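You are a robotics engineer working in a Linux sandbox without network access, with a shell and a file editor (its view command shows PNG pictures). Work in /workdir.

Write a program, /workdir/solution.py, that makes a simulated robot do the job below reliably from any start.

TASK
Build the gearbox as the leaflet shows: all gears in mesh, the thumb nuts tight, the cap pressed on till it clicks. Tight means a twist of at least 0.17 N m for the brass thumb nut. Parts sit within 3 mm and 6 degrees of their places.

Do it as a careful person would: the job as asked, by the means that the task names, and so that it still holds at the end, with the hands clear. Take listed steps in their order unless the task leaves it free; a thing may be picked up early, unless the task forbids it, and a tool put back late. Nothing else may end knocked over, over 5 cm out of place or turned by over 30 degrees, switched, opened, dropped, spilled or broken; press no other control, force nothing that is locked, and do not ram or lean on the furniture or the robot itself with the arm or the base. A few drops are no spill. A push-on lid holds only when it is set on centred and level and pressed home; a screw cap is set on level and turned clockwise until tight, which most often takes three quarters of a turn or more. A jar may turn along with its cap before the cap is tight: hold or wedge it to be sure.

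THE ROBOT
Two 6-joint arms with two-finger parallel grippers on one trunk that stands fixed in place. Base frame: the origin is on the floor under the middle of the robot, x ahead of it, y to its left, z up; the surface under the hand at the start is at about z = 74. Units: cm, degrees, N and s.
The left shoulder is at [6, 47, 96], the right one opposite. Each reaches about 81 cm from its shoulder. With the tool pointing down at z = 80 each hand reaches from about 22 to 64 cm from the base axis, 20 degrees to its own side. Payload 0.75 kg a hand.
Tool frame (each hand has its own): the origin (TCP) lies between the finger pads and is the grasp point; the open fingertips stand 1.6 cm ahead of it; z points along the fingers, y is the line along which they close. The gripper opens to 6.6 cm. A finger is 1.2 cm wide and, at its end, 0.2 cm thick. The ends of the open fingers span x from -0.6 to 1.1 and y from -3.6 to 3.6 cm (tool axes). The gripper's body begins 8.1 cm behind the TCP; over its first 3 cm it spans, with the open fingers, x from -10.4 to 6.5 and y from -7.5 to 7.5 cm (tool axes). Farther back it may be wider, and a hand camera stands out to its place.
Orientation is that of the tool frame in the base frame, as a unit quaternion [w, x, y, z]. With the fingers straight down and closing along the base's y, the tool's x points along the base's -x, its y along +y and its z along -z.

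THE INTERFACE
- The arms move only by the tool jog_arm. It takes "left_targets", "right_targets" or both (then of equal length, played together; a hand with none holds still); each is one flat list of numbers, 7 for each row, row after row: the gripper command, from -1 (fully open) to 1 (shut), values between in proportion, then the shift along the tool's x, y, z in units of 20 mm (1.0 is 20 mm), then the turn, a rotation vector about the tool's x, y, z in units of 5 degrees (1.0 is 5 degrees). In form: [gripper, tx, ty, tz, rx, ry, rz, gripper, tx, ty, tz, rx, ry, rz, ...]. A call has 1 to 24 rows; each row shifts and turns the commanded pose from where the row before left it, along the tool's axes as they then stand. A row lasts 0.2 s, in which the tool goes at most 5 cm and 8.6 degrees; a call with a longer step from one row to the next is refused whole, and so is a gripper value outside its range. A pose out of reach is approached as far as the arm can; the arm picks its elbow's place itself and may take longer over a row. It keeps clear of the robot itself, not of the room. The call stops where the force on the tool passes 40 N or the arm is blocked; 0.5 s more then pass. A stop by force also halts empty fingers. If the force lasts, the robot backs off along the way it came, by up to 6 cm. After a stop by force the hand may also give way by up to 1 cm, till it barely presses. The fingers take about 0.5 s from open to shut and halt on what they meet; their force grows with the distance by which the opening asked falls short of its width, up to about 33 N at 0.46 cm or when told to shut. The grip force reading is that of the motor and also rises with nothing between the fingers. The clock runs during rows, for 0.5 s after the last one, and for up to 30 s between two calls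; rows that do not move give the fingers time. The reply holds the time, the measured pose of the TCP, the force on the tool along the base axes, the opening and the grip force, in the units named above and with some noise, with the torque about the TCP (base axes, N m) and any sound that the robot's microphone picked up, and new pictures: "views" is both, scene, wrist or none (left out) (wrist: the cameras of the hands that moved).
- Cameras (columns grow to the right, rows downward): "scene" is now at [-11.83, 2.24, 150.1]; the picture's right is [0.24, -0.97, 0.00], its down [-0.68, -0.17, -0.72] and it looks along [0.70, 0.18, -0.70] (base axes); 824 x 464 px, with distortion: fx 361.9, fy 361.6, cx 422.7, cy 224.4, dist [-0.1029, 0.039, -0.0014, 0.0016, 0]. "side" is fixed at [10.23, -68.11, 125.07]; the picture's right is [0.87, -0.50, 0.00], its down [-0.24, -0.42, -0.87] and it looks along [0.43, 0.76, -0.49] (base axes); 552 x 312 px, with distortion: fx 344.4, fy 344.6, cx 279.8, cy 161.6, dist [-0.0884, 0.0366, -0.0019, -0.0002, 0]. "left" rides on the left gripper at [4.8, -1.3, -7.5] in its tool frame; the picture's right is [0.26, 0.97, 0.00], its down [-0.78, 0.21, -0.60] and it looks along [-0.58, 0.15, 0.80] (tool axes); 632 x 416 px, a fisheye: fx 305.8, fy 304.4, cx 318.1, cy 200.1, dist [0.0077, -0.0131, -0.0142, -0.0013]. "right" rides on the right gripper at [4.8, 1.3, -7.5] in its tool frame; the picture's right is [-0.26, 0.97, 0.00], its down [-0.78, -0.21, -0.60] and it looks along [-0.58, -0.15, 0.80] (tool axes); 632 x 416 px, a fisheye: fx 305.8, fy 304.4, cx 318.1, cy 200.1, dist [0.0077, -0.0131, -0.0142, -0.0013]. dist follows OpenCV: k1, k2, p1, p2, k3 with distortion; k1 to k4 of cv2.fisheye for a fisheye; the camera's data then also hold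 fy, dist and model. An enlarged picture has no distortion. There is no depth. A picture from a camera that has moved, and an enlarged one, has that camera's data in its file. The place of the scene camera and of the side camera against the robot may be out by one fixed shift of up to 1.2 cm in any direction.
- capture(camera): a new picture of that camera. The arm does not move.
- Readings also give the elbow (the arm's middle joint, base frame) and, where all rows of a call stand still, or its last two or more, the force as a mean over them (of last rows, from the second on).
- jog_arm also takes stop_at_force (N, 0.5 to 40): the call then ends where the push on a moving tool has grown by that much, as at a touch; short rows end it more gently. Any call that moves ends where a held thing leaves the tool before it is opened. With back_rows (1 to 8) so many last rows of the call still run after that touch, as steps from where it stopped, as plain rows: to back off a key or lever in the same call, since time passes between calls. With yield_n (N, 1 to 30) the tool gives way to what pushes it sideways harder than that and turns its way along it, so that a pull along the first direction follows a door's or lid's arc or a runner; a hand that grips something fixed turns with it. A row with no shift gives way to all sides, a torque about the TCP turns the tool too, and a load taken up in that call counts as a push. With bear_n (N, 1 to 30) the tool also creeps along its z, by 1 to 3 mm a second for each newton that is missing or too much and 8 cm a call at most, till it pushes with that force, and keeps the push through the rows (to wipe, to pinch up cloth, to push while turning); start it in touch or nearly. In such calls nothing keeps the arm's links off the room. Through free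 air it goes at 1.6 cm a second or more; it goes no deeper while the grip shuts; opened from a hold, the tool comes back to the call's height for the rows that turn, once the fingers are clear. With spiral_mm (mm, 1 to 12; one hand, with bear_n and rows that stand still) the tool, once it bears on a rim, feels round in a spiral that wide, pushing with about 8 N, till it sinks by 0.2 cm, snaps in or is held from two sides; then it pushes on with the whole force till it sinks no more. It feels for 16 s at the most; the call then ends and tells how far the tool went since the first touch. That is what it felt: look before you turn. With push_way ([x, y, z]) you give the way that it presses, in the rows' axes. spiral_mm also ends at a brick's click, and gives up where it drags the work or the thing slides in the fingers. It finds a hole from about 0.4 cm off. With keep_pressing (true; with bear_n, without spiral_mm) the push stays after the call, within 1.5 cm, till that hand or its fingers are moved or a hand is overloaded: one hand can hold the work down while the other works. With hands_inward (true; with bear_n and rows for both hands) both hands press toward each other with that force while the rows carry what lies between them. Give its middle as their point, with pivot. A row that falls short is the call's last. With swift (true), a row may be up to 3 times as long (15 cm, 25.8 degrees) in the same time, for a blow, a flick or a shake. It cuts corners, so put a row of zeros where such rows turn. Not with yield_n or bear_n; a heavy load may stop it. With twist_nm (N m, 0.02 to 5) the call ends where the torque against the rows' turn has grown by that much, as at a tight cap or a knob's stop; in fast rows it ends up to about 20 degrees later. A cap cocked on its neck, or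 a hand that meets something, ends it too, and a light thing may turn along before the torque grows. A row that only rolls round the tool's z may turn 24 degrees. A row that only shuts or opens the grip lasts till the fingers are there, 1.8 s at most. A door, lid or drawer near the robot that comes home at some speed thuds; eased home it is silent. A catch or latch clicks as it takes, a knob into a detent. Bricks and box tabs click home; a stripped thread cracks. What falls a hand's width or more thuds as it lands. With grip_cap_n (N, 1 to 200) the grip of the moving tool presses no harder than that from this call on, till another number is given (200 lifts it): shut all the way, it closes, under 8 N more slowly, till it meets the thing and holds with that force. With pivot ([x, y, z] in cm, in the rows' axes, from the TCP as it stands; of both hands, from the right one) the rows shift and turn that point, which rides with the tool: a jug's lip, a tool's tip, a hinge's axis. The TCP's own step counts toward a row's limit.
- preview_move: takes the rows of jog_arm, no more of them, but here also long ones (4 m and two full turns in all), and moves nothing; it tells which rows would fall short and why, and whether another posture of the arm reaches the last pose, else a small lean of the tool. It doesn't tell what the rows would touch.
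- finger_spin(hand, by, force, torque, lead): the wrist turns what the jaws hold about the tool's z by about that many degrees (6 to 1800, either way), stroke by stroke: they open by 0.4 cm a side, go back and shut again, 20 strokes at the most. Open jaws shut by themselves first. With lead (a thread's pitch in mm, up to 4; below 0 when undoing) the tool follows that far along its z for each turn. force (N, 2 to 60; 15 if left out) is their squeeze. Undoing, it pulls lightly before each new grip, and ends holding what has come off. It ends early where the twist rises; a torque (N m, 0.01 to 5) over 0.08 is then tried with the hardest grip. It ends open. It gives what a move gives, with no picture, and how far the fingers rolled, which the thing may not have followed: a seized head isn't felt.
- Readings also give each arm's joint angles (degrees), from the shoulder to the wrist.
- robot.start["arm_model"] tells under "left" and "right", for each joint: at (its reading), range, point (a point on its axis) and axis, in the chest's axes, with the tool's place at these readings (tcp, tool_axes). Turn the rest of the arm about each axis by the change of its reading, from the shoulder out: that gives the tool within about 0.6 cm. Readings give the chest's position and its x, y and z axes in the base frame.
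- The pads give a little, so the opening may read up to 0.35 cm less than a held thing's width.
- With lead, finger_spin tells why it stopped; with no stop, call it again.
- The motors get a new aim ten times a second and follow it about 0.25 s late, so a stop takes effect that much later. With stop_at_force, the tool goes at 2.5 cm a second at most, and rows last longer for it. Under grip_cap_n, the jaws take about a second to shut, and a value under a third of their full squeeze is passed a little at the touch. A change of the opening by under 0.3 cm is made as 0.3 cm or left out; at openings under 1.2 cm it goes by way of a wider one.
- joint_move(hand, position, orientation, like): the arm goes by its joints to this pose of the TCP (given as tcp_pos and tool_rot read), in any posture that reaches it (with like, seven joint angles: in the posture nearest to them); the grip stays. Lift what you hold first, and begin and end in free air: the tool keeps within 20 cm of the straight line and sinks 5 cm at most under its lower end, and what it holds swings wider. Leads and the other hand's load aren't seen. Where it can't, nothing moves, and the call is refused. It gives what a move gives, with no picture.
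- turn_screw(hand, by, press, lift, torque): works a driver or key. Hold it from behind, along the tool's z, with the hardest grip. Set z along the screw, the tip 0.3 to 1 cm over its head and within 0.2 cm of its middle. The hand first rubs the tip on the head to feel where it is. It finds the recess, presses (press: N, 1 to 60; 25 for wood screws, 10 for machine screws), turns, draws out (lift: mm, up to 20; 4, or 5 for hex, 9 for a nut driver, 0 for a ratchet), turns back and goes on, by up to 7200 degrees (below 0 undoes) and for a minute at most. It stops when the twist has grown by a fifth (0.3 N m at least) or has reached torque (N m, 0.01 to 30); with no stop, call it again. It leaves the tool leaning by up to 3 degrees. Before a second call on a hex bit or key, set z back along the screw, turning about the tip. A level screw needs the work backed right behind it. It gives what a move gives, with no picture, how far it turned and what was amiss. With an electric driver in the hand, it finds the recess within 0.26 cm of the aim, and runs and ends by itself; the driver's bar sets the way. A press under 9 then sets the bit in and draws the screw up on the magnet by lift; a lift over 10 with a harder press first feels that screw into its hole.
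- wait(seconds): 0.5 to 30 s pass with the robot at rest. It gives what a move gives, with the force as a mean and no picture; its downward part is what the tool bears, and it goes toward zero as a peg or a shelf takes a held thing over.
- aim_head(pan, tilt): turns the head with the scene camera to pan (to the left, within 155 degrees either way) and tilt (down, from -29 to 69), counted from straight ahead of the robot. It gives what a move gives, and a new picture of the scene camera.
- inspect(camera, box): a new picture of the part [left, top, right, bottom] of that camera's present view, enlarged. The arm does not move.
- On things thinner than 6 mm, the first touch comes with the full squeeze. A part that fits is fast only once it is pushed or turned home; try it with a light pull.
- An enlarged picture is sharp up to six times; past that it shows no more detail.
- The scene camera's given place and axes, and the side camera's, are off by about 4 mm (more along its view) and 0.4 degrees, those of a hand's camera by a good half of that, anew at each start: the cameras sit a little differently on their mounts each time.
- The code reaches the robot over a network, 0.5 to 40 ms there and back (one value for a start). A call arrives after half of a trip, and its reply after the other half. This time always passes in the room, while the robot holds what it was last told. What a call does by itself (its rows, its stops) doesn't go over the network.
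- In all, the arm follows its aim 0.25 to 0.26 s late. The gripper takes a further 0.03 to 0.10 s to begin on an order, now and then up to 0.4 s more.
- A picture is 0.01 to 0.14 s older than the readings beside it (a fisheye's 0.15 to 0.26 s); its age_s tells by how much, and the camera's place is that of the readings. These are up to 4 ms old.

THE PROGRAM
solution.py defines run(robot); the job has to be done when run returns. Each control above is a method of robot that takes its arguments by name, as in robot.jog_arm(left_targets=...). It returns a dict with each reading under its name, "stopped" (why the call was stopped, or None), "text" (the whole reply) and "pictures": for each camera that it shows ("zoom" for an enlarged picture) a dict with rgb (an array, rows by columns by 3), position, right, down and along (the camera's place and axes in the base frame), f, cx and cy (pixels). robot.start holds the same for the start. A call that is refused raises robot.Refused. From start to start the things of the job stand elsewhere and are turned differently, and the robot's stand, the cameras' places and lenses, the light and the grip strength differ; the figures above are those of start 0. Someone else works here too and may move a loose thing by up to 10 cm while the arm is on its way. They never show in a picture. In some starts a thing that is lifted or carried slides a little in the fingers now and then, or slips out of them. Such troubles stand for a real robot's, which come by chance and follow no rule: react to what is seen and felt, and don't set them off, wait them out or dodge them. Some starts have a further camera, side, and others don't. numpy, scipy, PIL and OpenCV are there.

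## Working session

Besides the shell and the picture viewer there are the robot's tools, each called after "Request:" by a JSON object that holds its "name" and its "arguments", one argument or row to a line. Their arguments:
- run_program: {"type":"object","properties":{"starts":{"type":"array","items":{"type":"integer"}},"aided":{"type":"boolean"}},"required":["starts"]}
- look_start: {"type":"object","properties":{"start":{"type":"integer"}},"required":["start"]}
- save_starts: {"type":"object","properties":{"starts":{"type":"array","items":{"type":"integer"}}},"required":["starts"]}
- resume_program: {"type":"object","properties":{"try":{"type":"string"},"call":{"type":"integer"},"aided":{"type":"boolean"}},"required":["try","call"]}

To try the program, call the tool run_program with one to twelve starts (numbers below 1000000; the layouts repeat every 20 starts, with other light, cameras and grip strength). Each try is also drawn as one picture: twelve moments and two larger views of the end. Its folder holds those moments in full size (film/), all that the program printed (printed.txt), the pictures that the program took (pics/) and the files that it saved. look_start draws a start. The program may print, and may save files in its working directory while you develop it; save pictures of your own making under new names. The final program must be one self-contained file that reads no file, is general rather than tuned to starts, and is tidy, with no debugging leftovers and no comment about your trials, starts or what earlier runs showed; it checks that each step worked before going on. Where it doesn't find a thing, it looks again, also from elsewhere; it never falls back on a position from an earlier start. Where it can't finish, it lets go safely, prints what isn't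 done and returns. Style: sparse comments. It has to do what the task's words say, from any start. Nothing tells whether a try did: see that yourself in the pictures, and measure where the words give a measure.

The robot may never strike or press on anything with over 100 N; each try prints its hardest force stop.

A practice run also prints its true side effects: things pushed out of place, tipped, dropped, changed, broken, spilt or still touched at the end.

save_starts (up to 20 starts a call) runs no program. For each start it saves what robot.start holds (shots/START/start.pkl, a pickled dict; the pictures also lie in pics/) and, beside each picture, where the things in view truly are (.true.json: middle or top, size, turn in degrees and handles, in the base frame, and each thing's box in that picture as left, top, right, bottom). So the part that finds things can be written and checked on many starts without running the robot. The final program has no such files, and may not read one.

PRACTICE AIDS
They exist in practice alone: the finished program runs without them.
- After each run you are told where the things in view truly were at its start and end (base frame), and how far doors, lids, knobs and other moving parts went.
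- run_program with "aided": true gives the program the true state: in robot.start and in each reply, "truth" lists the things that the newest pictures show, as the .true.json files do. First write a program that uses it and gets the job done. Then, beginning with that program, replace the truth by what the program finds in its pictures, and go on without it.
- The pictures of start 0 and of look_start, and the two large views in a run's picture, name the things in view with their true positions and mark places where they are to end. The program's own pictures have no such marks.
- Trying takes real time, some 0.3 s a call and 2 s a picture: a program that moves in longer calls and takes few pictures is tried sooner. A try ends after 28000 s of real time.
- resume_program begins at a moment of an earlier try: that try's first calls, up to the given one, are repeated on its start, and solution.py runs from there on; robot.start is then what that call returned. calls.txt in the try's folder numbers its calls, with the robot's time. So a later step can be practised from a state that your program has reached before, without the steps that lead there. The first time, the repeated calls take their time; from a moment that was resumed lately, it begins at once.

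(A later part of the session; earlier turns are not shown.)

```bash
cd /workdir; ls; cmp solution.py bak/solution_061.py && echo same; wc solution.py; wc src/*
```

```text
__pycache__
arm0.py
bak
body.py
body1.py
body_drop.py
body_ease.py
body_fresh.py
data
dbg.py
dev.py
ed.py
kin.py
lg.sh
lint.py
mk0.sh
mkfinal.sh
mon.txt
mont.py
pano.py
pics
runs
shapes_p.py
shots
solution.py
src
st1.py
st10.py
st2.py
st3.py
st4.py
st5.py
st6.py
st7.py
st8.py
st9.py
start0
t1.py
t10.py
t11.py
t12.py
t13.py
t14.py
t15.py
t16.py
t17.py
t18.py
t19.py
t2.py
t20.py
t21.py
t22.py
t23.py
t24.py
t25.py
t26.py
t27.py
t3.py
t30.py
t31.py
t32.py
t33.py
t4.py
t5.py
t6.py
t7.py
t8.py
t9.py
t_all.py
t_all2.py
t_cap.py
t_det.py
t_fall.py
t_nut.py
t_old.py
t_pano.py
t_seek.py
v
same
  2075  12806 103404 solution.py
   199    869   6924 src/a_geom.py
   131    761   6308 src/b_parts.py
   191   1405  10706 src/c_view.py
   301   1678  14386 src/d_arm.py
   122   1096   8231 src/e_table.py
    67    416   3344 src/f_rig.py
   558   3523  28866 src/g_bench.py
   554   3456  28693 src/h_job.py
  2123  13204 107458 total
01:45 Dec31: implemented run_down due/slow rows, snap, home thresholds; first full runs 038+ (mon.txt = load monitor)
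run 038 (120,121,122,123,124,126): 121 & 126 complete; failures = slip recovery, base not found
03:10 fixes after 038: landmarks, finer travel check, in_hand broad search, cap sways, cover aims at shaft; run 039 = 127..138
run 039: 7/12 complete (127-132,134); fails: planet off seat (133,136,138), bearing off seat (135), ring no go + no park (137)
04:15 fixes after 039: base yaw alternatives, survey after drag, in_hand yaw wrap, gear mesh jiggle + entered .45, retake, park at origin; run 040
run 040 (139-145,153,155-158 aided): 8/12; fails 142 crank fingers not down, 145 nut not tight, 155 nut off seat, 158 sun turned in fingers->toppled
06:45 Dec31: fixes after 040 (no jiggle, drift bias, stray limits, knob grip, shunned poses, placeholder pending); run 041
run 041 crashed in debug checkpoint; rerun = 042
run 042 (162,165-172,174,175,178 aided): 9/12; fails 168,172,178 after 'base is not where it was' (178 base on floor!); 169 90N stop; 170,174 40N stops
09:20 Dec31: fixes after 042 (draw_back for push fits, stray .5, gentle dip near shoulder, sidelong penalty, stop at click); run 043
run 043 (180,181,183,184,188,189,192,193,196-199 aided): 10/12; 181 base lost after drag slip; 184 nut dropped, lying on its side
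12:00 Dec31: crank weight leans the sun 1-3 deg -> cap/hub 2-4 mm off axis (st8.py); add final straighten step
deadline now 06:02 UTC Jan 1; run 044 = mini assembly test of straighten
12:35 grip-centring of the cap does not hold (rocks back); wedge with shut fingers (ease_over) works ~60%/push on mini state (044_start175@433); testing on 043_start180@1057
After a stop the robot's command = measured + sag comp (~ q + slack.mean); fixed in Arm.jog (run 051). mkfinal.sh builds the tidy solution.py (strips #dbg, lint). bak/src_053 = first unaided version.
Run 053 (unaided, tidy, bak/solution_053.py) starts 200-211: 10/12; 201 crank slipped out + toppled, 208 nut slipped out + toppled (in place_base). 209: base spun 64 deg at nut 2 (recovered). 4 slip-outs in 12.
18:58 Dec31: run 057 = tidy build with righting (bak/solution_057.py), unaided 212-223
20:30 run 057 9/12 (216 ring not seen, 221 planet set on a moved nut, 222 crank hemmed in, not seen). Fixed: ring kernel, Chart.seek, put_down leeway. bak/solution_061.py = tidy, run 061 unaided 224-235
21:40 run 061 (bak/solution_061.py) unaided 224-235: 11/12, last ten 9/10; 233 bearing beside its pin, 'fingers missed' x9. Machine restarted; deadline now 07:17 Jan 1
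```

```bash
cd /workdir; cat src/h_job.py
```

```text
# The seat's height on the base; over it, where a part meets its guide, counts as entered, is let go and counts as home;
# how far it may stray on the way down; the opening and the height on the part for pressing it home.
Fitting = namedtuple('Fitting', 'seat entry entered release home stray press_gap press_height')
FITTINGS = dict(bearing=Fitting(1.33, 1.42, 1.1, 0.55, 0.17, 0.5, 1.25, 0.7),
                ring=Fitting(1.2, 2.5, 0.6, 0, 0.17, 0.6, 0.0, 1.19),
                planet=Fitting(1.3, 1.15, 0.45, 0, 0.23, 0.27, 1.2, 2.3),
                sun=Fitting(1.3, 1.25, 0.45, 0, 0.23, 0.25, 0.0, 7.2),
                cover=Fitting(2.5, 2.95, 1.6, 0, 0.17, 0.6, 3.0, 2.2),
                nut=Fitting(4.7, 1.15, 0.85, 0.55, 0.3, 0.27, 0, 0),
                crank=Fitting(6.7, 1.05, 0.45, 0, 0.3, 0.5, 1.8, 0.95),
                cap=Fitting(7.7, 0.8, 0.55, 0.3, 0.05, 0.45, 0.7, 1.3))
FOOTPRINT = [np.c_[box(*limits), np.zeros(4)] for limits in ((-7.1, 7.1, -7.1, 7.1), (-10.1, -7, -2, 2))]
STEPS = ['bearing'] * 4 + ['ring'] + ['planet'] * 3 + ['sun', 'cover'] + ['nut'] * 3 + ['crank', 'cap']
PUSH_FITS = ('bearing', 'cap')
TIGHT, PITCH, NUT_GAP = 0.17, 0.1, 3.05


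def leading_corner(T):
    """The point of the fingertips that touches first when the tool comes down at the pose T."""
    return PINCH - 0.5 * X * np.clip(T[2, 0] / 0.09, -1, 1)


def sweep(arm, stud, stroke):
    """Points around the space that a hand over `stud` takes up while it rolls between the two angles of `stroke`."""
    motor = polar(13.5, arm.azimuth(stud) - np.linspace(stroke[0] - 22, stroke[1] + 22, 30))
    rings = [(circle(r, n=48), z) for r, z in ((5, 4), (7, 6), (10, 8), (10, 10.5), (10, 13), (9, 16), (9, 19), (9, 23))]
    return stud + np.array([np.r_[p, z] for ring, z in rings + [(motor, z) for z in (10, 13, 16, 19)] for p in ring])


class Job(Bench):
    """The steps of the leaflet."""
    phase, clicks, station = 30, 0, None

    @property
    def heard(self):
        return sum(arm.clicks for arm in self.arms)

    def swept(self, station):
        return [np.vstack([apply(self.rig.base, outline), apply(station, outline)]) for outline in FOOTPRINT]

    def in_the_way(self, station):
        areas = self.swept(station)
        return [part for part in self.loose if min(outside(area, part.points).min() for area in areas) < 1.2]

    def choose_station(self, anew):
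        """A place for the base between the arms, where every stud can be reached from straight above."""
        base, fixed, options = self.rig.base, np.vstack([self.strip, self.clutter]), []
        front = self.chart.cells[self.top][:, 0].min()
        for place in [base[:3, 3]] + [(x, y, self.table) for x in range(32, 46) for y in range(-12, 13)]:
            station = pose(place, base[:3, :3])
            studs = np.min([arm.distance(apply(station, np.c_[STUDS, np.zeros(3)])) for arm in self.arms], 0)
            cost = 0.5 * effort(studs + 7).sum() + max(studs.max() - 56, 0) ** 2 + min(3 * max(abs(place[1]) - 2, 0), 15)
            shift = norm(station[:3, 3] - base[:3, 3])
            if anew and shift < 2:
                continue
            far = [arm.distance(station[:3, 3]) for arm in self.arms]
            for part in self.loose:
                direct = min(effort(max(d, arm.distance(part.place))) for d, arm in zip(far, self.arms))
                cost += 0.4 * min(direct, 2.5 + effort(min(far)))
            cost += 10 * max(0.8 - min(outside(area, fixed).min() for area in self.swept(station)), 0)
            cost += sum(1.2 + 0.5 * part.shape.radius for part in self.in_the_way(station))
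            options.append((cost + 3 * max(front + 6 - place[0], 0) + 0.08 * shift + 3.0 * (shift > 0), station))
        log('station', [(round(c, 1), T[:2, 3].round(1).tolist()) for c, T in sorted(options, key=cheapest)[:3]])  #dbg
        return min(options, key=cheapest)[1]

    def drag(self, station):
        """Tows the base by the post that leads the way or by the sun's shaft, or part of the way by its tab."""
        base, near, others = self.rig.base, self.obstacles(), self.surroundings()
        way = station[:3, 3] - base[:3, 3]
        handles = [(pose(np.r_[p, 2.2], yaw=a), 1.29, 1.0) for p in STUDS for a in range(0, 360, 15)]
        handles += [(pose((-9.6, 0, 1.8), yaw=a), 0.85, min(1, 4 / norm(way))) for a in (90, -90)]
        handles += [(sun.T @ grip, WIDTHS['sun'], 1.0) for sun in self.of_kind('sun') for grip in turns(pose(4.6 * Z), 0)]
        options = []
        for grip, width, share in handles:
            lever = base[:3, :3] @ grip[:3, 3]
            skew = abs(np.cross(lever, way)[2]) / norm(way) / 4 + (lever @ way < -norm(way))
            for arm in self.arms:
                for lean in LEANS + (35, 40):
                    hand = hand_on(grip @ pose(lean / 60 * X), lean)
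                    cost = skew + 0.4 * (lean / 20) ** 2 + self.strain(arm, base @ hand, width + 1.3, near)
                    if cost < 30:
                        cost += self.strain(arm, pose(share * way) @ base @ hand, width + 1.0, others)
                        options.append((cost, arm, hand, width, min(share, 7 / norm(way)) if lean > 14 else share))
        if not options:
            raise Setback('the base is out of reach')
        cost, arm, hand, width, share = min(options, key=cheapest)
        log('DRAG', cost, arm.side, 'lean', tilt_of(-hand), 'width', width, way)  #dbg
        self.use(arm)
        arm.grip = 1 - (width + 1.3) / 3.3
        self.travel(arm, pose(5.5 * Z) @ base @ hand)
        self.see_base(arm)
        self.take(arm, self.rig.base @ hand, width)
        held, goal = inv(arm.tool) @ self.rig.base, pose(share * way) @ arm.tool
        self.rig.loosen(0.5, 5)
        try:
            arm.move(goal, pace=1.0)
            for _ in range(2):
                arm.shift((apply(goal, PINCH) - apply(arm.tool, PINCH)) * (1, 1, 0), 2)
        finally:
            self.rig.state[30:32] = (arm.tool @ held)[:2, 3]
        self.release(arm)
        self.see_base(arm)

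    def place_base(self, anew=False):
        for _ in range(12):
            station = self.choose_station(anew)
            if norm(station[:3, 3] - self.rig.base[:3, 3]) < 0.1:
                self.station = station[:3, 3]
                return
            blockers = self.in_the_way(station)
            for part in sorted(blockers, key=lambda part: -part.shape.height):
                self.set_upright(part)
                if not self.relay(part, station[:3, 3], self.swept(station)):
                    raise Setback(f'there is no place for the {part.kind}')
            if not blockers:
                self.drag(station)
                anew = False
            self.survey()
        raise Setback('the base does not get within reach')

    def seats(self, kind):
        """The poses on the base that the next part of this kind may take."""
        places, yaw, period = [(0, 0)], 0, PERIODS[kind]
        if kind == 'bearing':
            places = PINS
        elif kind == 'planet':
            places, yaw = PINS[1:], 15 - 3 * yaw_of(self.of_kind('ring')[0].T)
        elif kind == 'sun':
            phases = [15 - yaw_of(planet.T) for planet in self.of_kind('planet')]
            yaw, period = phases[0] + np.mean([wrap(phase - phases[0], 30) for phase in phases]), 30
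        elif kind == 'cover':
            yaw = 30
        elif kind == 'nut':
            places = STUDS
        elif kind in ('crank', 'cap'):
            sun = self.of_kind('sun')[0].T
            places, yaw, period = [apply(sun, 6.5 * Z)[:2]], yaw_of(sun) + self.phase, 60 if kind == 'crank' else 0
        vacant = [p for p in places if all(norm(part.place[:2] - p) > 1 for part in self.of_kind(kind))]
        return [T for p in vacant for T in turns(pose(np.r_[p, FITTINGS[kind].seat], yaw=yaw), period)]

    def fetch(self, kind):
        """Picks up the next part of a kind and holds it over its seat. Gives the arm and that seat."""
        targets = [self.rig.base @ seat for seat in self.seats(kind)]
        for sought, aim in product((None, kind), HEAD_AIMS):
            if not self.on_table(kind):
                self.survey(aim=aim, sought=sought)
        if not self.on_table(kind):
            raise Setback(f'no {kind} is to be seen')
        part = min(self.on_table(kind), key=lambda part: norm(part.place - self.rig.base[:3, 3]))
        self.set_upright(part)
        goal = min(targets, key=lambda T: norm(T[:3, 3] - part.place))[:3, 3]
        for bound in (3.5, 7, 12, np.inf):
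            plan = self.plan(part, targets)
            log('plan', kind, plan.cost)  #dbg
            if plan.cost < bound + 2 * (kind == 'ring') or bound == np.inf or not self.relay(part, goal):
                break
        if plan.cost > 15:
            raise Setback(f'the {kind} is out of reach')
        seat = inv(self.rig.base) @ plan.target
        self.pick(part, plan)
        clear = FITTINGS[kind].entry + 2.4
        if kind in ('ring', 'cover', 'crank'):
            clear = max(clear, self.height() - seat[2, 3] + 1.5)
        self.travel(plan.arm, pose(clear * Z) @ plan.target @ inv(plan.arm.held))
        return plan.arm, seat

    def height(self):
        return max(T[2, 3] + shape.height for shape, T in self.assembly)

    def measure(self, view, part, extra=(), lifts=()):
        """Fits a part that is on the base, perhaps lifted or cocked, to the picture. Gives the share of its edges found."""
        base, period = self.rig.base, PERIODS[part.kind]
        others = [(shape, base @ T) for shape, T in self.assembly if T is not part.T] + list(extra)

        def best(guesses, *sigma):
            fits = [view.refine(alone(part.kind), T, sigma + (5 if period else 0.01,), others) for T in guesses]
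            return max(fits, key=lambda fit: fit.support)

        raised = [base @ pose(lift * Z) @ part.T for lift in lifts or [0]]
        sways = [0.24 * heading(a) for a in range(0, 360, 60) if part.kind in ('crank', 'cap')]
        turned = [pose(yaw=a) for a in (np.linspace(-1, 1, 5) * min(0.4 * period, 12) if period else [0])]
        guesses = [T @ turn for T in raised for turn in turned] + [T @ pose(sway) for T in raised for sway in sways]
        play = 0.1 if sways else 0.05
        fit = best(guesses, play, play, 0.5 if lifts else 0.03, 30 * play, 30 * play)
        if lifts and fit.support < 0.5:
            cocked = [pose(R=rot(tilt * heading(a))) for tilt in (3.5, 8, 16) for a in range(0, 360, 60)]
            other = best([T @ tilt for T in raised for tilt in cocked], 0.08, 0.08, 0.5, 4, 4)
            fit = other if other.support > fit.support + 0.04 else fit
        log(' measure', part.kind, fit.support, offset(inv(base @ part.T) @ fit.T))  #dbg
        snap('m' + part.kind, view, alone(part.kind), fit.T, others)  #dbg
        if fit.support > 0.3:
            part.T = inv(base) @ fit.T
        return fit.support

    def see_shaft(self):
        """Measures where the top of the sun's shaft is and, while it is bare, how its hexagon is turned."""
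        sun, = self.of_kind('sun')
        self.revisit(Part('cap', pose(apply(sun.T, 6.4 * Z))))
        self.see_base(self.busy)
        T, shaft = self.rig.base @ sun.T, [(SHAFT, pose(-5.4 * Z))]
        cranks = [(crank.shape, self.rig.base @ crank.T) for crank in self.of_kind('crank')]
        view = self.busy.look(apply(T, 6.3 * Z), 2.0)
        guesses = [T @ pose(5.4 * Z, yaw=a) for a in ([0] if cranks else range(0, 60, 5))]
        fit = view.locate(shaft, guesses, 0.7, [0.1, 0.1, 0.03, 1, 1, 5], cranks, level=True, keep=6)
        log(' shaft', fit.support, offset(inv(guesses[0]) @ fit.T))  #dbg
        snap('shaft', view, shaft, fit.T, cranks)  #dbg
        if fit.support > 0.3:
            top = inv(self.rig.base) @ fit.T
            sun.T = pose(np.r_[apply(top, Z)[:2], FITTINGS['sun'].seat], yaw=yaw_of(top))

    def aim(self, arm, seat):
        """Looks at the load and the base. Gives the load's seat and the tool's pose for it."""
        kind = self.load.kind
        self.in_hand(arm)
        load = [(self.load.shape, arm.tool @ arm.held)]
        view = self.see_base(arm, load)
        for mate in self.of_kind(dict(planet='ring', sun='planet').get(kind)):
            self.measure(view, mate, load)
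        seat = min(self.seats(kind), key=lambda T: norm(difference(T, seat) * np.repeat([20, 1], 3)))
        goal = self.rig.base @ seat @ inv(arm.held)
        if tilt_of(inv(arm.tool) @ goal) > 12 and self.strain(arm, goal, arm.gap + 0.7, self.obstacles(self.load)) > 12:
            raise Setback(f'the {kind} has turned in the fingers')
        return seat, goal

    def draw_back(self, arm, height):
        """Lifts the load off the base. A push fit that brings the base along is set down again, and False is given."""
        low = arm.tool
        arm.relax()
        arm.rise(height)
        try:
            if self.load.kind in PUSH_FITS:
                self.see_base(arm, [(self.load.shape, arm.tool @ arm.held)])
        except Setback:
            log(' STUCK')  #dbg
            arm.lower(low, arm.held[:3, 3], 6, 0.6, np.inf)
            return False
        return True

    def insert(self, arm, seat):
        """Lowers the load onto its seat, drawing back and aiming anew where it does not enter."""
        kind = self.load.kind
        fitting = FITTINGS[kind]
        for tried in range(7):
            above, stray = arm.tool, fitting.stray + 0.01 * tried
            seat, goal = self.aim(arm, seat)
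            foot, entry = arm.held[:3, 3], fitting.entry * Z
            if kind == 'cover' and tried % 2 == 0:
                entry = entry + self.rig.base[:3, :2] @ self.of_kind('sun')[0].place[:2] * 0.7
            elif kind == 'planet':
                entry = entry - self.rig.base[:3, :2] @ seat[:2, 3] * 0.015
            arm.line_up(pose(entry) @ goal, foot, 0.05)
            arm.dip(pose(entry) @ goal, foot, 0.08, 0.25)
            force, stride = (9, 0.3) if fitting.release else (6, 0.4)
            with suppress(Setback):
                arm.lower(pose(fitting.release * Z) @ goal, foot, force, stride, stray)
            if arm.over(goal, foot) < fitting.entered and (arm.beside(goal, foot) < stray or not fitting.release):
                return seat
            log(' NOT IN')  #dbg
            self.phase += 20 * (kind == 'crank')
            if not self.draw_back(arm, above[2, 3] - arm.tool[2, 3]):
                return seat
        raise Setback(f'the {kind} does not go in')

    def press(self, arm, part, seat, beyond):
        """Presses a part home with the fingertips."""
        fitting, turned = FITTINGS[part.kind], pose(R=arm.tool[:3, :3])
        corner = leading_corner(turned)
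        goal = pose(apply(self.rig.base @ seat, fitting.press_height * Z)) @ turned @ pose(-corner)
        lift = part.place[2] - seat[2, 3]
        arm.open(fitting.press_gap)
        self.travel(arm, pose(max(lift + 2.5, 4.5 * (part.kind == 'cover')) * Z) @ goal)
        arm.line_up(pose(lift * Z) @ goal, corner, 0.07)
        arm.dip(pose(lift * Z) @ goal, corner, 0.1, 0.05)
        with suppress(Setback):
            if arm.lower(pose(-beyond * Z) @ goal, corner, 27, 0.15, 0.28) < 0.15 and self.heard == self.clicks:
                arm.push(goal, corner, 18)
        log(' pressed', (apply(arm.tool, corner) - apply(goal, corner)) * 10)  #dbg
        arm.relax()
        arm.rise(4.5)

    def check(self, arm, part, seat):
        """How far a part that has been let go stands above its seat; infinite if it is not there."""
        view, last = self.see_base(arm, [(part.shape, self.rig.base @ part.T)]), part.T
        part.T = seat.copy()
        support = self.measure(view, part, lifts=list(np.arange(0, FITTINGS[part.kind].entry + 0.2, 0.25)))
        truth(part.kind); log(' place', part.kind, part.place, tilt_of(part.T))  #dbg
        if support < 0.3:
            part.T = last
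            return np.inf
        return part.place[2] - seat[2, 3]

    def way_in(self, helper, arm, stud):
        """How the free hand gets onto the ring: the cost, a pose outside, the pose there and the other's stroke."""
        options = []
        for spot in apply(self.rig.base, np.c_[repeated(polar(5.95, np.array([60, 80, 100, 120])), 3), np.full(12, 2.4)]):
            for way in helper.azimuth(spot) + np.arange(-75, 76, 15) if norm(spot - stud) > 6.5 else []:
                for lean, roll in product((30, 38, 46, 54), range(-150, 151, 30)):
                    touch = pose(spot, tool_down(way, lean)) @ pose(yaw=roll)
                    touch = touch @ pose(-leading_corner(touch))
                    low = min(apply(touch, solid.corners)[:, 2].min() for solid in PALM) - self.table
                    back = pose(7 * Z + 5 * (spot - stud) / norm(spot - stud)) @ touch
                    options.append((max(3 - low, 0) ** 2 + lean / 40, back, touch))
        best = (np.inf, None, None, None)
        for length in (167, 143, 119, 95):
            stroke = (-160, length - 160) if arm.side == 'left' else (160 - length, 160)
            points = np.vstack([self.obstacles(), sweep(arm, stud, stroke)])
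            for cost, back, touch in options:
                cost += (167 - length) / 70
                for T in (pose(0.5 * Z) @ touch, pose(2 * Z) @ touch, back):
                    cost += self.strain(helper, T, 0, points) if cost < best[0] else 0
                if cost < best[0]:
                    best = cost, back, touch, stroke
        return best

    def steady(self, helper, back, touch):
        """Holds the base down with the free hand."""
        helper.grip, corner = 1.0, leading_corner(touch)
        self.travel(helper, back)
        helper.line_up(touch, corner, 0.12, 0.7)
        helper.dip(touch, corner, 0.15, 0)
        if helper.lower(pose(-0.6 * Z) @ touch, corner, 9, 0.3) < 0.1:
            raise Setback('the free hand missed the ring')

    def run_down(self, arm, stroke, due, level, twist):
        """Turns the nut stroke by stroke, gently toward the end, until it resists. Gives the turn that is still due."""
        while due > -720:
            arm.regrip(stroke[0], NUT_GAP)
            sunk = level - arm.tool[2, 3]
            if abs(arm.gap - WIDTHS['nut']) > 0.35 or sunk > 0.55:
                raise Setback('the fingers lost the nut')
            try:
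                arm.jog(arm.roll_rows(stroke[1], 23.9 if due > 520 else 8), twist_nm=twist)
            except Setback as stop:
                if 'torque' not in str(stop):
                    raise
                return due - (arm.q[5] * arm.chain.hand_of_roll - stroke[0])
            due -= np.ptp(stroke)
            log(' stroke', due, arm.gap, arm.reply[arm.side + '_wrist_torque'][2], arm.tool[:3, 3], arm.reply[arm.partner.side + '_contact_force'])  #dbg
            if abs(sunk) > 0.15:
                arm.shift(np.clip(sunk, -0.25, 0.25) * Z)
        return due

    def wring(self, arm):
        """Turns the nut on in small steps until it is well tight. Gives the twist that it bore."""
        idle, torques = np.mean([arm.creep(2) for _ in range(4)]), [0]
        arm.shut()
        for _ in range(15):
            torques.append(arm.creep(3) - idle)
            twist = np.mean(sorted(torques)[-2:])
            if twist > TIGHT + 0.08 or twist > max(TIGHT + 0.04, torques[-1] + 0.08):
                break
        log(' twist', idle, np.array(torques), arm.gap, arm.reply[arm.side + '_finger_force'], arm.tool[:3, 3], arm.reply[arm.partner.side + '_contact_force'])  #dbg
        gripped = abs(arm.gap - WIDTHS['nut']) < 0.35
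        arm.open(NUT_GAP)
        if not gripped:
            raise Setback('the fingers lost the nut')
        return twist

    def access(self, nut, seat):
        """The cost, the hand that turns, the one that holds, the latter's two poses and the stroke."""
        stud, points, options = (self.rig.base @ seat)[:3, 3], self.obstacles(nut), []
        for arm, helper in (self.arms, self.arms[::-1]):
            cost = self.strain(arm, pose(stud + (0.7 + TIP) * Z, tool_down(arm.azimuth(stud))), NUT_GAP, points)
            if cost < 10:
                more, *way = self.way_in(helper, arm, stud)
                options.append((cost + more, arm, helper, *way))
        return min(options, key=cheapest, default=[np.inf] * 6)

    def tighten(self, nut, seat):
        """Screws a nut home with one hand while the other holds the base."""
        cost, arm, helper, back, touch, stroke = self.access(nut, seat)
        if cost > 22:
            self.place_base(anew=True)
            raise Setback('the hands could not get at the nut')
        log('STEADY', cost, arm.side, stroke, apply(touch, PINCH), tilt_of(-touch), helper.chain.wrist(touch))  #dbg
        planned, lift = self.rig.base, max(nut.place[2] - seat[2, 3], 0)
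        stud = (planned @ seat)[:3, 3]
        around = pose(stud + (max(lift + 0.2, 0.7) + TIP) * Z, tool_down(arm.azimuth(stud))) @ pose(-0.1 * X)
        self.use(arm)
        arm.grip = 1 - (NUT_GAP + 0.5) / 3.3
        self.travel(arm, pose(4.5 * Z) @ around)
        self.see_base(arm)
        moved = self.rig.base @ inv(planned)
        self.take(arm, moved @ around, WIDTHS['nut'], 1.6)
        arm.relax()
        arm.regrip(np.mean(stroke), NUT_GAP)
        self.steady(helper, moved @ back, moved @ touch)
        pressing, due = helper.command, lift / PITCH * 360
        for tried in range(6):
            if tried or lift > 0.05:
                due = self.run_down(arm, stroke, due, (moved @ around)[2, 3], 0.09 + 0.015 * tried) - 45
            arm.open(NUT_GAP)
            if arm.tool[2, 3] - TIP < stud[2] + 0.45:
                arm.move(pose(0.5 * Z) @ arm.tool)
            helper.send([pressing])
            arm.jog(arm.roll_rows(np.mean(stroke) - 30))
            twist = self.wring(arm)
            if twist > TIGHT + 0.04 or due < -720:
                break
        helper.relax()
        helper.move(pose(1.5 * Z) @ helper.tool, moved @ back)
        self.travel(helper, self.rest_pose(helper))
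        arm.rise(4.5)
        arm.jog(arm.roll_rows(0))
        if self.check(arm, nut, seat) > FITTINGS['nut'].home or twist < TIGHT + 0.04:
            raise Setback('the nut is not tight')
        print(f'nut tightened to {twist:.2f} N m')
        self.withdraw()

    def revisit(self, part):
        """Brings a hand over a part that has been put on the base."""
        there = self.rig.base @ part.T
        plan = self.plan(Part(part.kind, there), [there])
        if plan.arm is None:
            raise Setback(f'the {part.kind} is out of reach')
        self.use(plan.arm)
        plan.arm.grip = 1 - (plan.width + 1.3) / 3.3
        self.travel(plan.arm, pose(4.5 * Z) @ there @ plan.hand)
        return plan

    def deposit(self, arm, seat):
        self.clicks, self.seat, self.pending = self.heard, seat, Part(self.load.kind, seat)
        self.pending.origin = self.load.origin
        self.seat = self.insert(arm, seat)
        self.pending.T = inv(self.rig.base) @ arm.tool @ arm.held
        self.loose.remove(self.load)
        self.release(arm)

    def retake(self, part, plan):
        """Lifts a part that has not found its seat."""
        self.take(plan.arm, pose(0.2 * Z) @ self.rig.base @ part.T @ plan.hand, plan.width, 1.8)
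        self.grasped(plan, Part(part.kind, self.rig.base @ part.T))
        self.load.origin = part.origin
        if not self.draw_back(plan.arm, FITTINGS[part.kind].entry + 2):
            self.release(plan.arm)
            raise Setback(f'the {part.kind} sticks')
        self.loose.append(self.load)

    def fit(self, kind):
        """Puts the next part of a kind on the base, unless one is there already, and brings it home."""
        entered, home = FITTINGS[kind].entered, FITTINGS[kind].home
        if sum(part.kind == kind for part in self.loose + self.fitted) == COUNTS[kind]:
            self.pending = None
        if norm(self.rig.base[:3, 3] - self.station) > 6:
            self.place_base()
        if self.pending is None:
            if kind in ('cover', 'crank', 'cap'):
                self.see_shaft()
            self.deposit(*self.fetch(kind))
        else:
            plan = self.revisit(self.pending)
            if self.check(plan.arm, self.pending, self.seat) > entered + 0.25:
                self.retake(self.pending, plan)
                self.deposit(plan.arm, self.seat)
        arm, part, seat = self.busy, self.pending, self.seat
        lift = self.check(arm, part, seat)
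        if lift > entered + 0.25:
            raise Setback(f'the {kind} is not on its seat')
        if kind == 'nut':
            self.tighten(part, seat)
        else:
            for beyond in (-0.05, 0, 0.1, 0.2, 0.3):
                if lift == np.inf or (self.heard > self.clicks if kind == 'cap' else lift < home):
                    break
                self.press(arm, part, seat, beyond)
                lift = self.check(arm, part, seat)
            if lift > home + 0.08 and not (kind == 'cap' and self.heard > self.clicks):
                raise Setback(f'the {kind} does not go home')
        self.fitted.append(part)
        self.pending = None

    def ease_over(self, side):
        """Pushes the cap past the middle from that side with the shut fingers, and lets it back slowly."""
        frame, points = pose(FITTINGS['cap'].seat * Z, yaw=side), self.obstacles()
        options = []
        for arm, turn, lean in product(self.arms, (90, -90, 75, -75, 105, -105), LEANS):
            hand = hand_on(pose((2.0, 0, 0.7), yaw=turn), lean)
            cost = self.strain(arm, self.rig.base @ frame @ hand, 0, points) + (lean / 20) ** 2 + 4 * abs(hand[1, 1])
            options.append((cost, arm, hand))
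        cost, arm, hand = min(options, key=cheapest)
        if cost > 20:
            raise Setback('the cap is out of reach')
        log('EASE', side, cost, arm.side, tilt_of(-hand))  #dbg
        self.use(arm)
        arm.grip = 1.0
        self.travel(arm, pose(4.5 * Z) @ self.rig.base @ frame @ hand)
        self.see_base(arm)
        frame = self.rig.base @ frame
        arm.line_up(frame @ hand, PINCH, 0.09, 1.3)
        arm.dip(frame @ hand, PINCH, 0.12, -0.05)
        for _ in range(12):
            out, _, up = apply(inv(frame) @ arm.tool, PINCH)
            more = out + 0.48 * up - 1.42
            log('    ease', more, out, up)  #dbg
            if more < 0.04:
                break
            arm.shift(-min(0.6 * more + 0.03, 0.25) * frame[:3, 0])
        arm.move(pose(Z + 0.4 * frame[:3, 0]) @ arm.tool, pace=0.06)
        log('    left', apply(inv(frame) @ arm.tool, PINCH))  #dbg
        arm.rise(3.5)

    def straighten(self):
        """Sets the shaft upright where it has tipped over within its play."""
        cap, = self.of_kind('cap')
        self.revisit(cap)
        for tried in range(5):
            cap.T = pose(FITTINGS['cap'].seat * Z)
            if self.measure(self.see_base(self.busy), cap) < 0.4:
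                raise Setback('the cap is not on its seat')
            truth('cap'); log(' lean', cap.place, norm(cap.place[:2]))  #dbg
            if norm(cap.place[:2]) < 0.15 + 0.015 * tried:
                return
            self.ease_over(bearing_of(cap.place))
        raise Setback('the shaft leans')

    def attempt(self, step, *kinds):
        """Does a step, and after a setback clears the hands, looks anew and tries again; later also for toppled parts."""
        self.shunned = []
        for tried in range(10):
            try:
                self.dropped.update(kinds if tried > 2 else ())
                if tried:
                    self.withdraw()
                    if self.head_error is not None:
                        self.survey()
                return step(*kinds)
            except (Setback, self.robot.Refused, ValueError) as setback:
                print('setback:', setback)
                self.shunned += [self.errand] if self.errand else []
                log('SETBACK', setback)  #dbg
        raise Setback('it failed again and again')

    def build(self):
        self.attempt(self.start)
        self.attempt(self.place_base)
        checkpoint(self, 'base')  #dbg
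        for kind in STEPS:
            self.attempt(self.fit, kind)
            checkpoint(self, kind)  #dbg
        self.attempt(self.straighten)


def run(robot):
    job = Job(robot)
    try:
        job.build()
        print('the gearbox is built')
    except Exception as reason:
        print(f'not done ({reason}):', ', '.join(STEPS[len(job.fitted):]) or 'setting the shaft upright')
    finally:
        with suppress(Setback, robot.Refused):
            job.withdraw()
```

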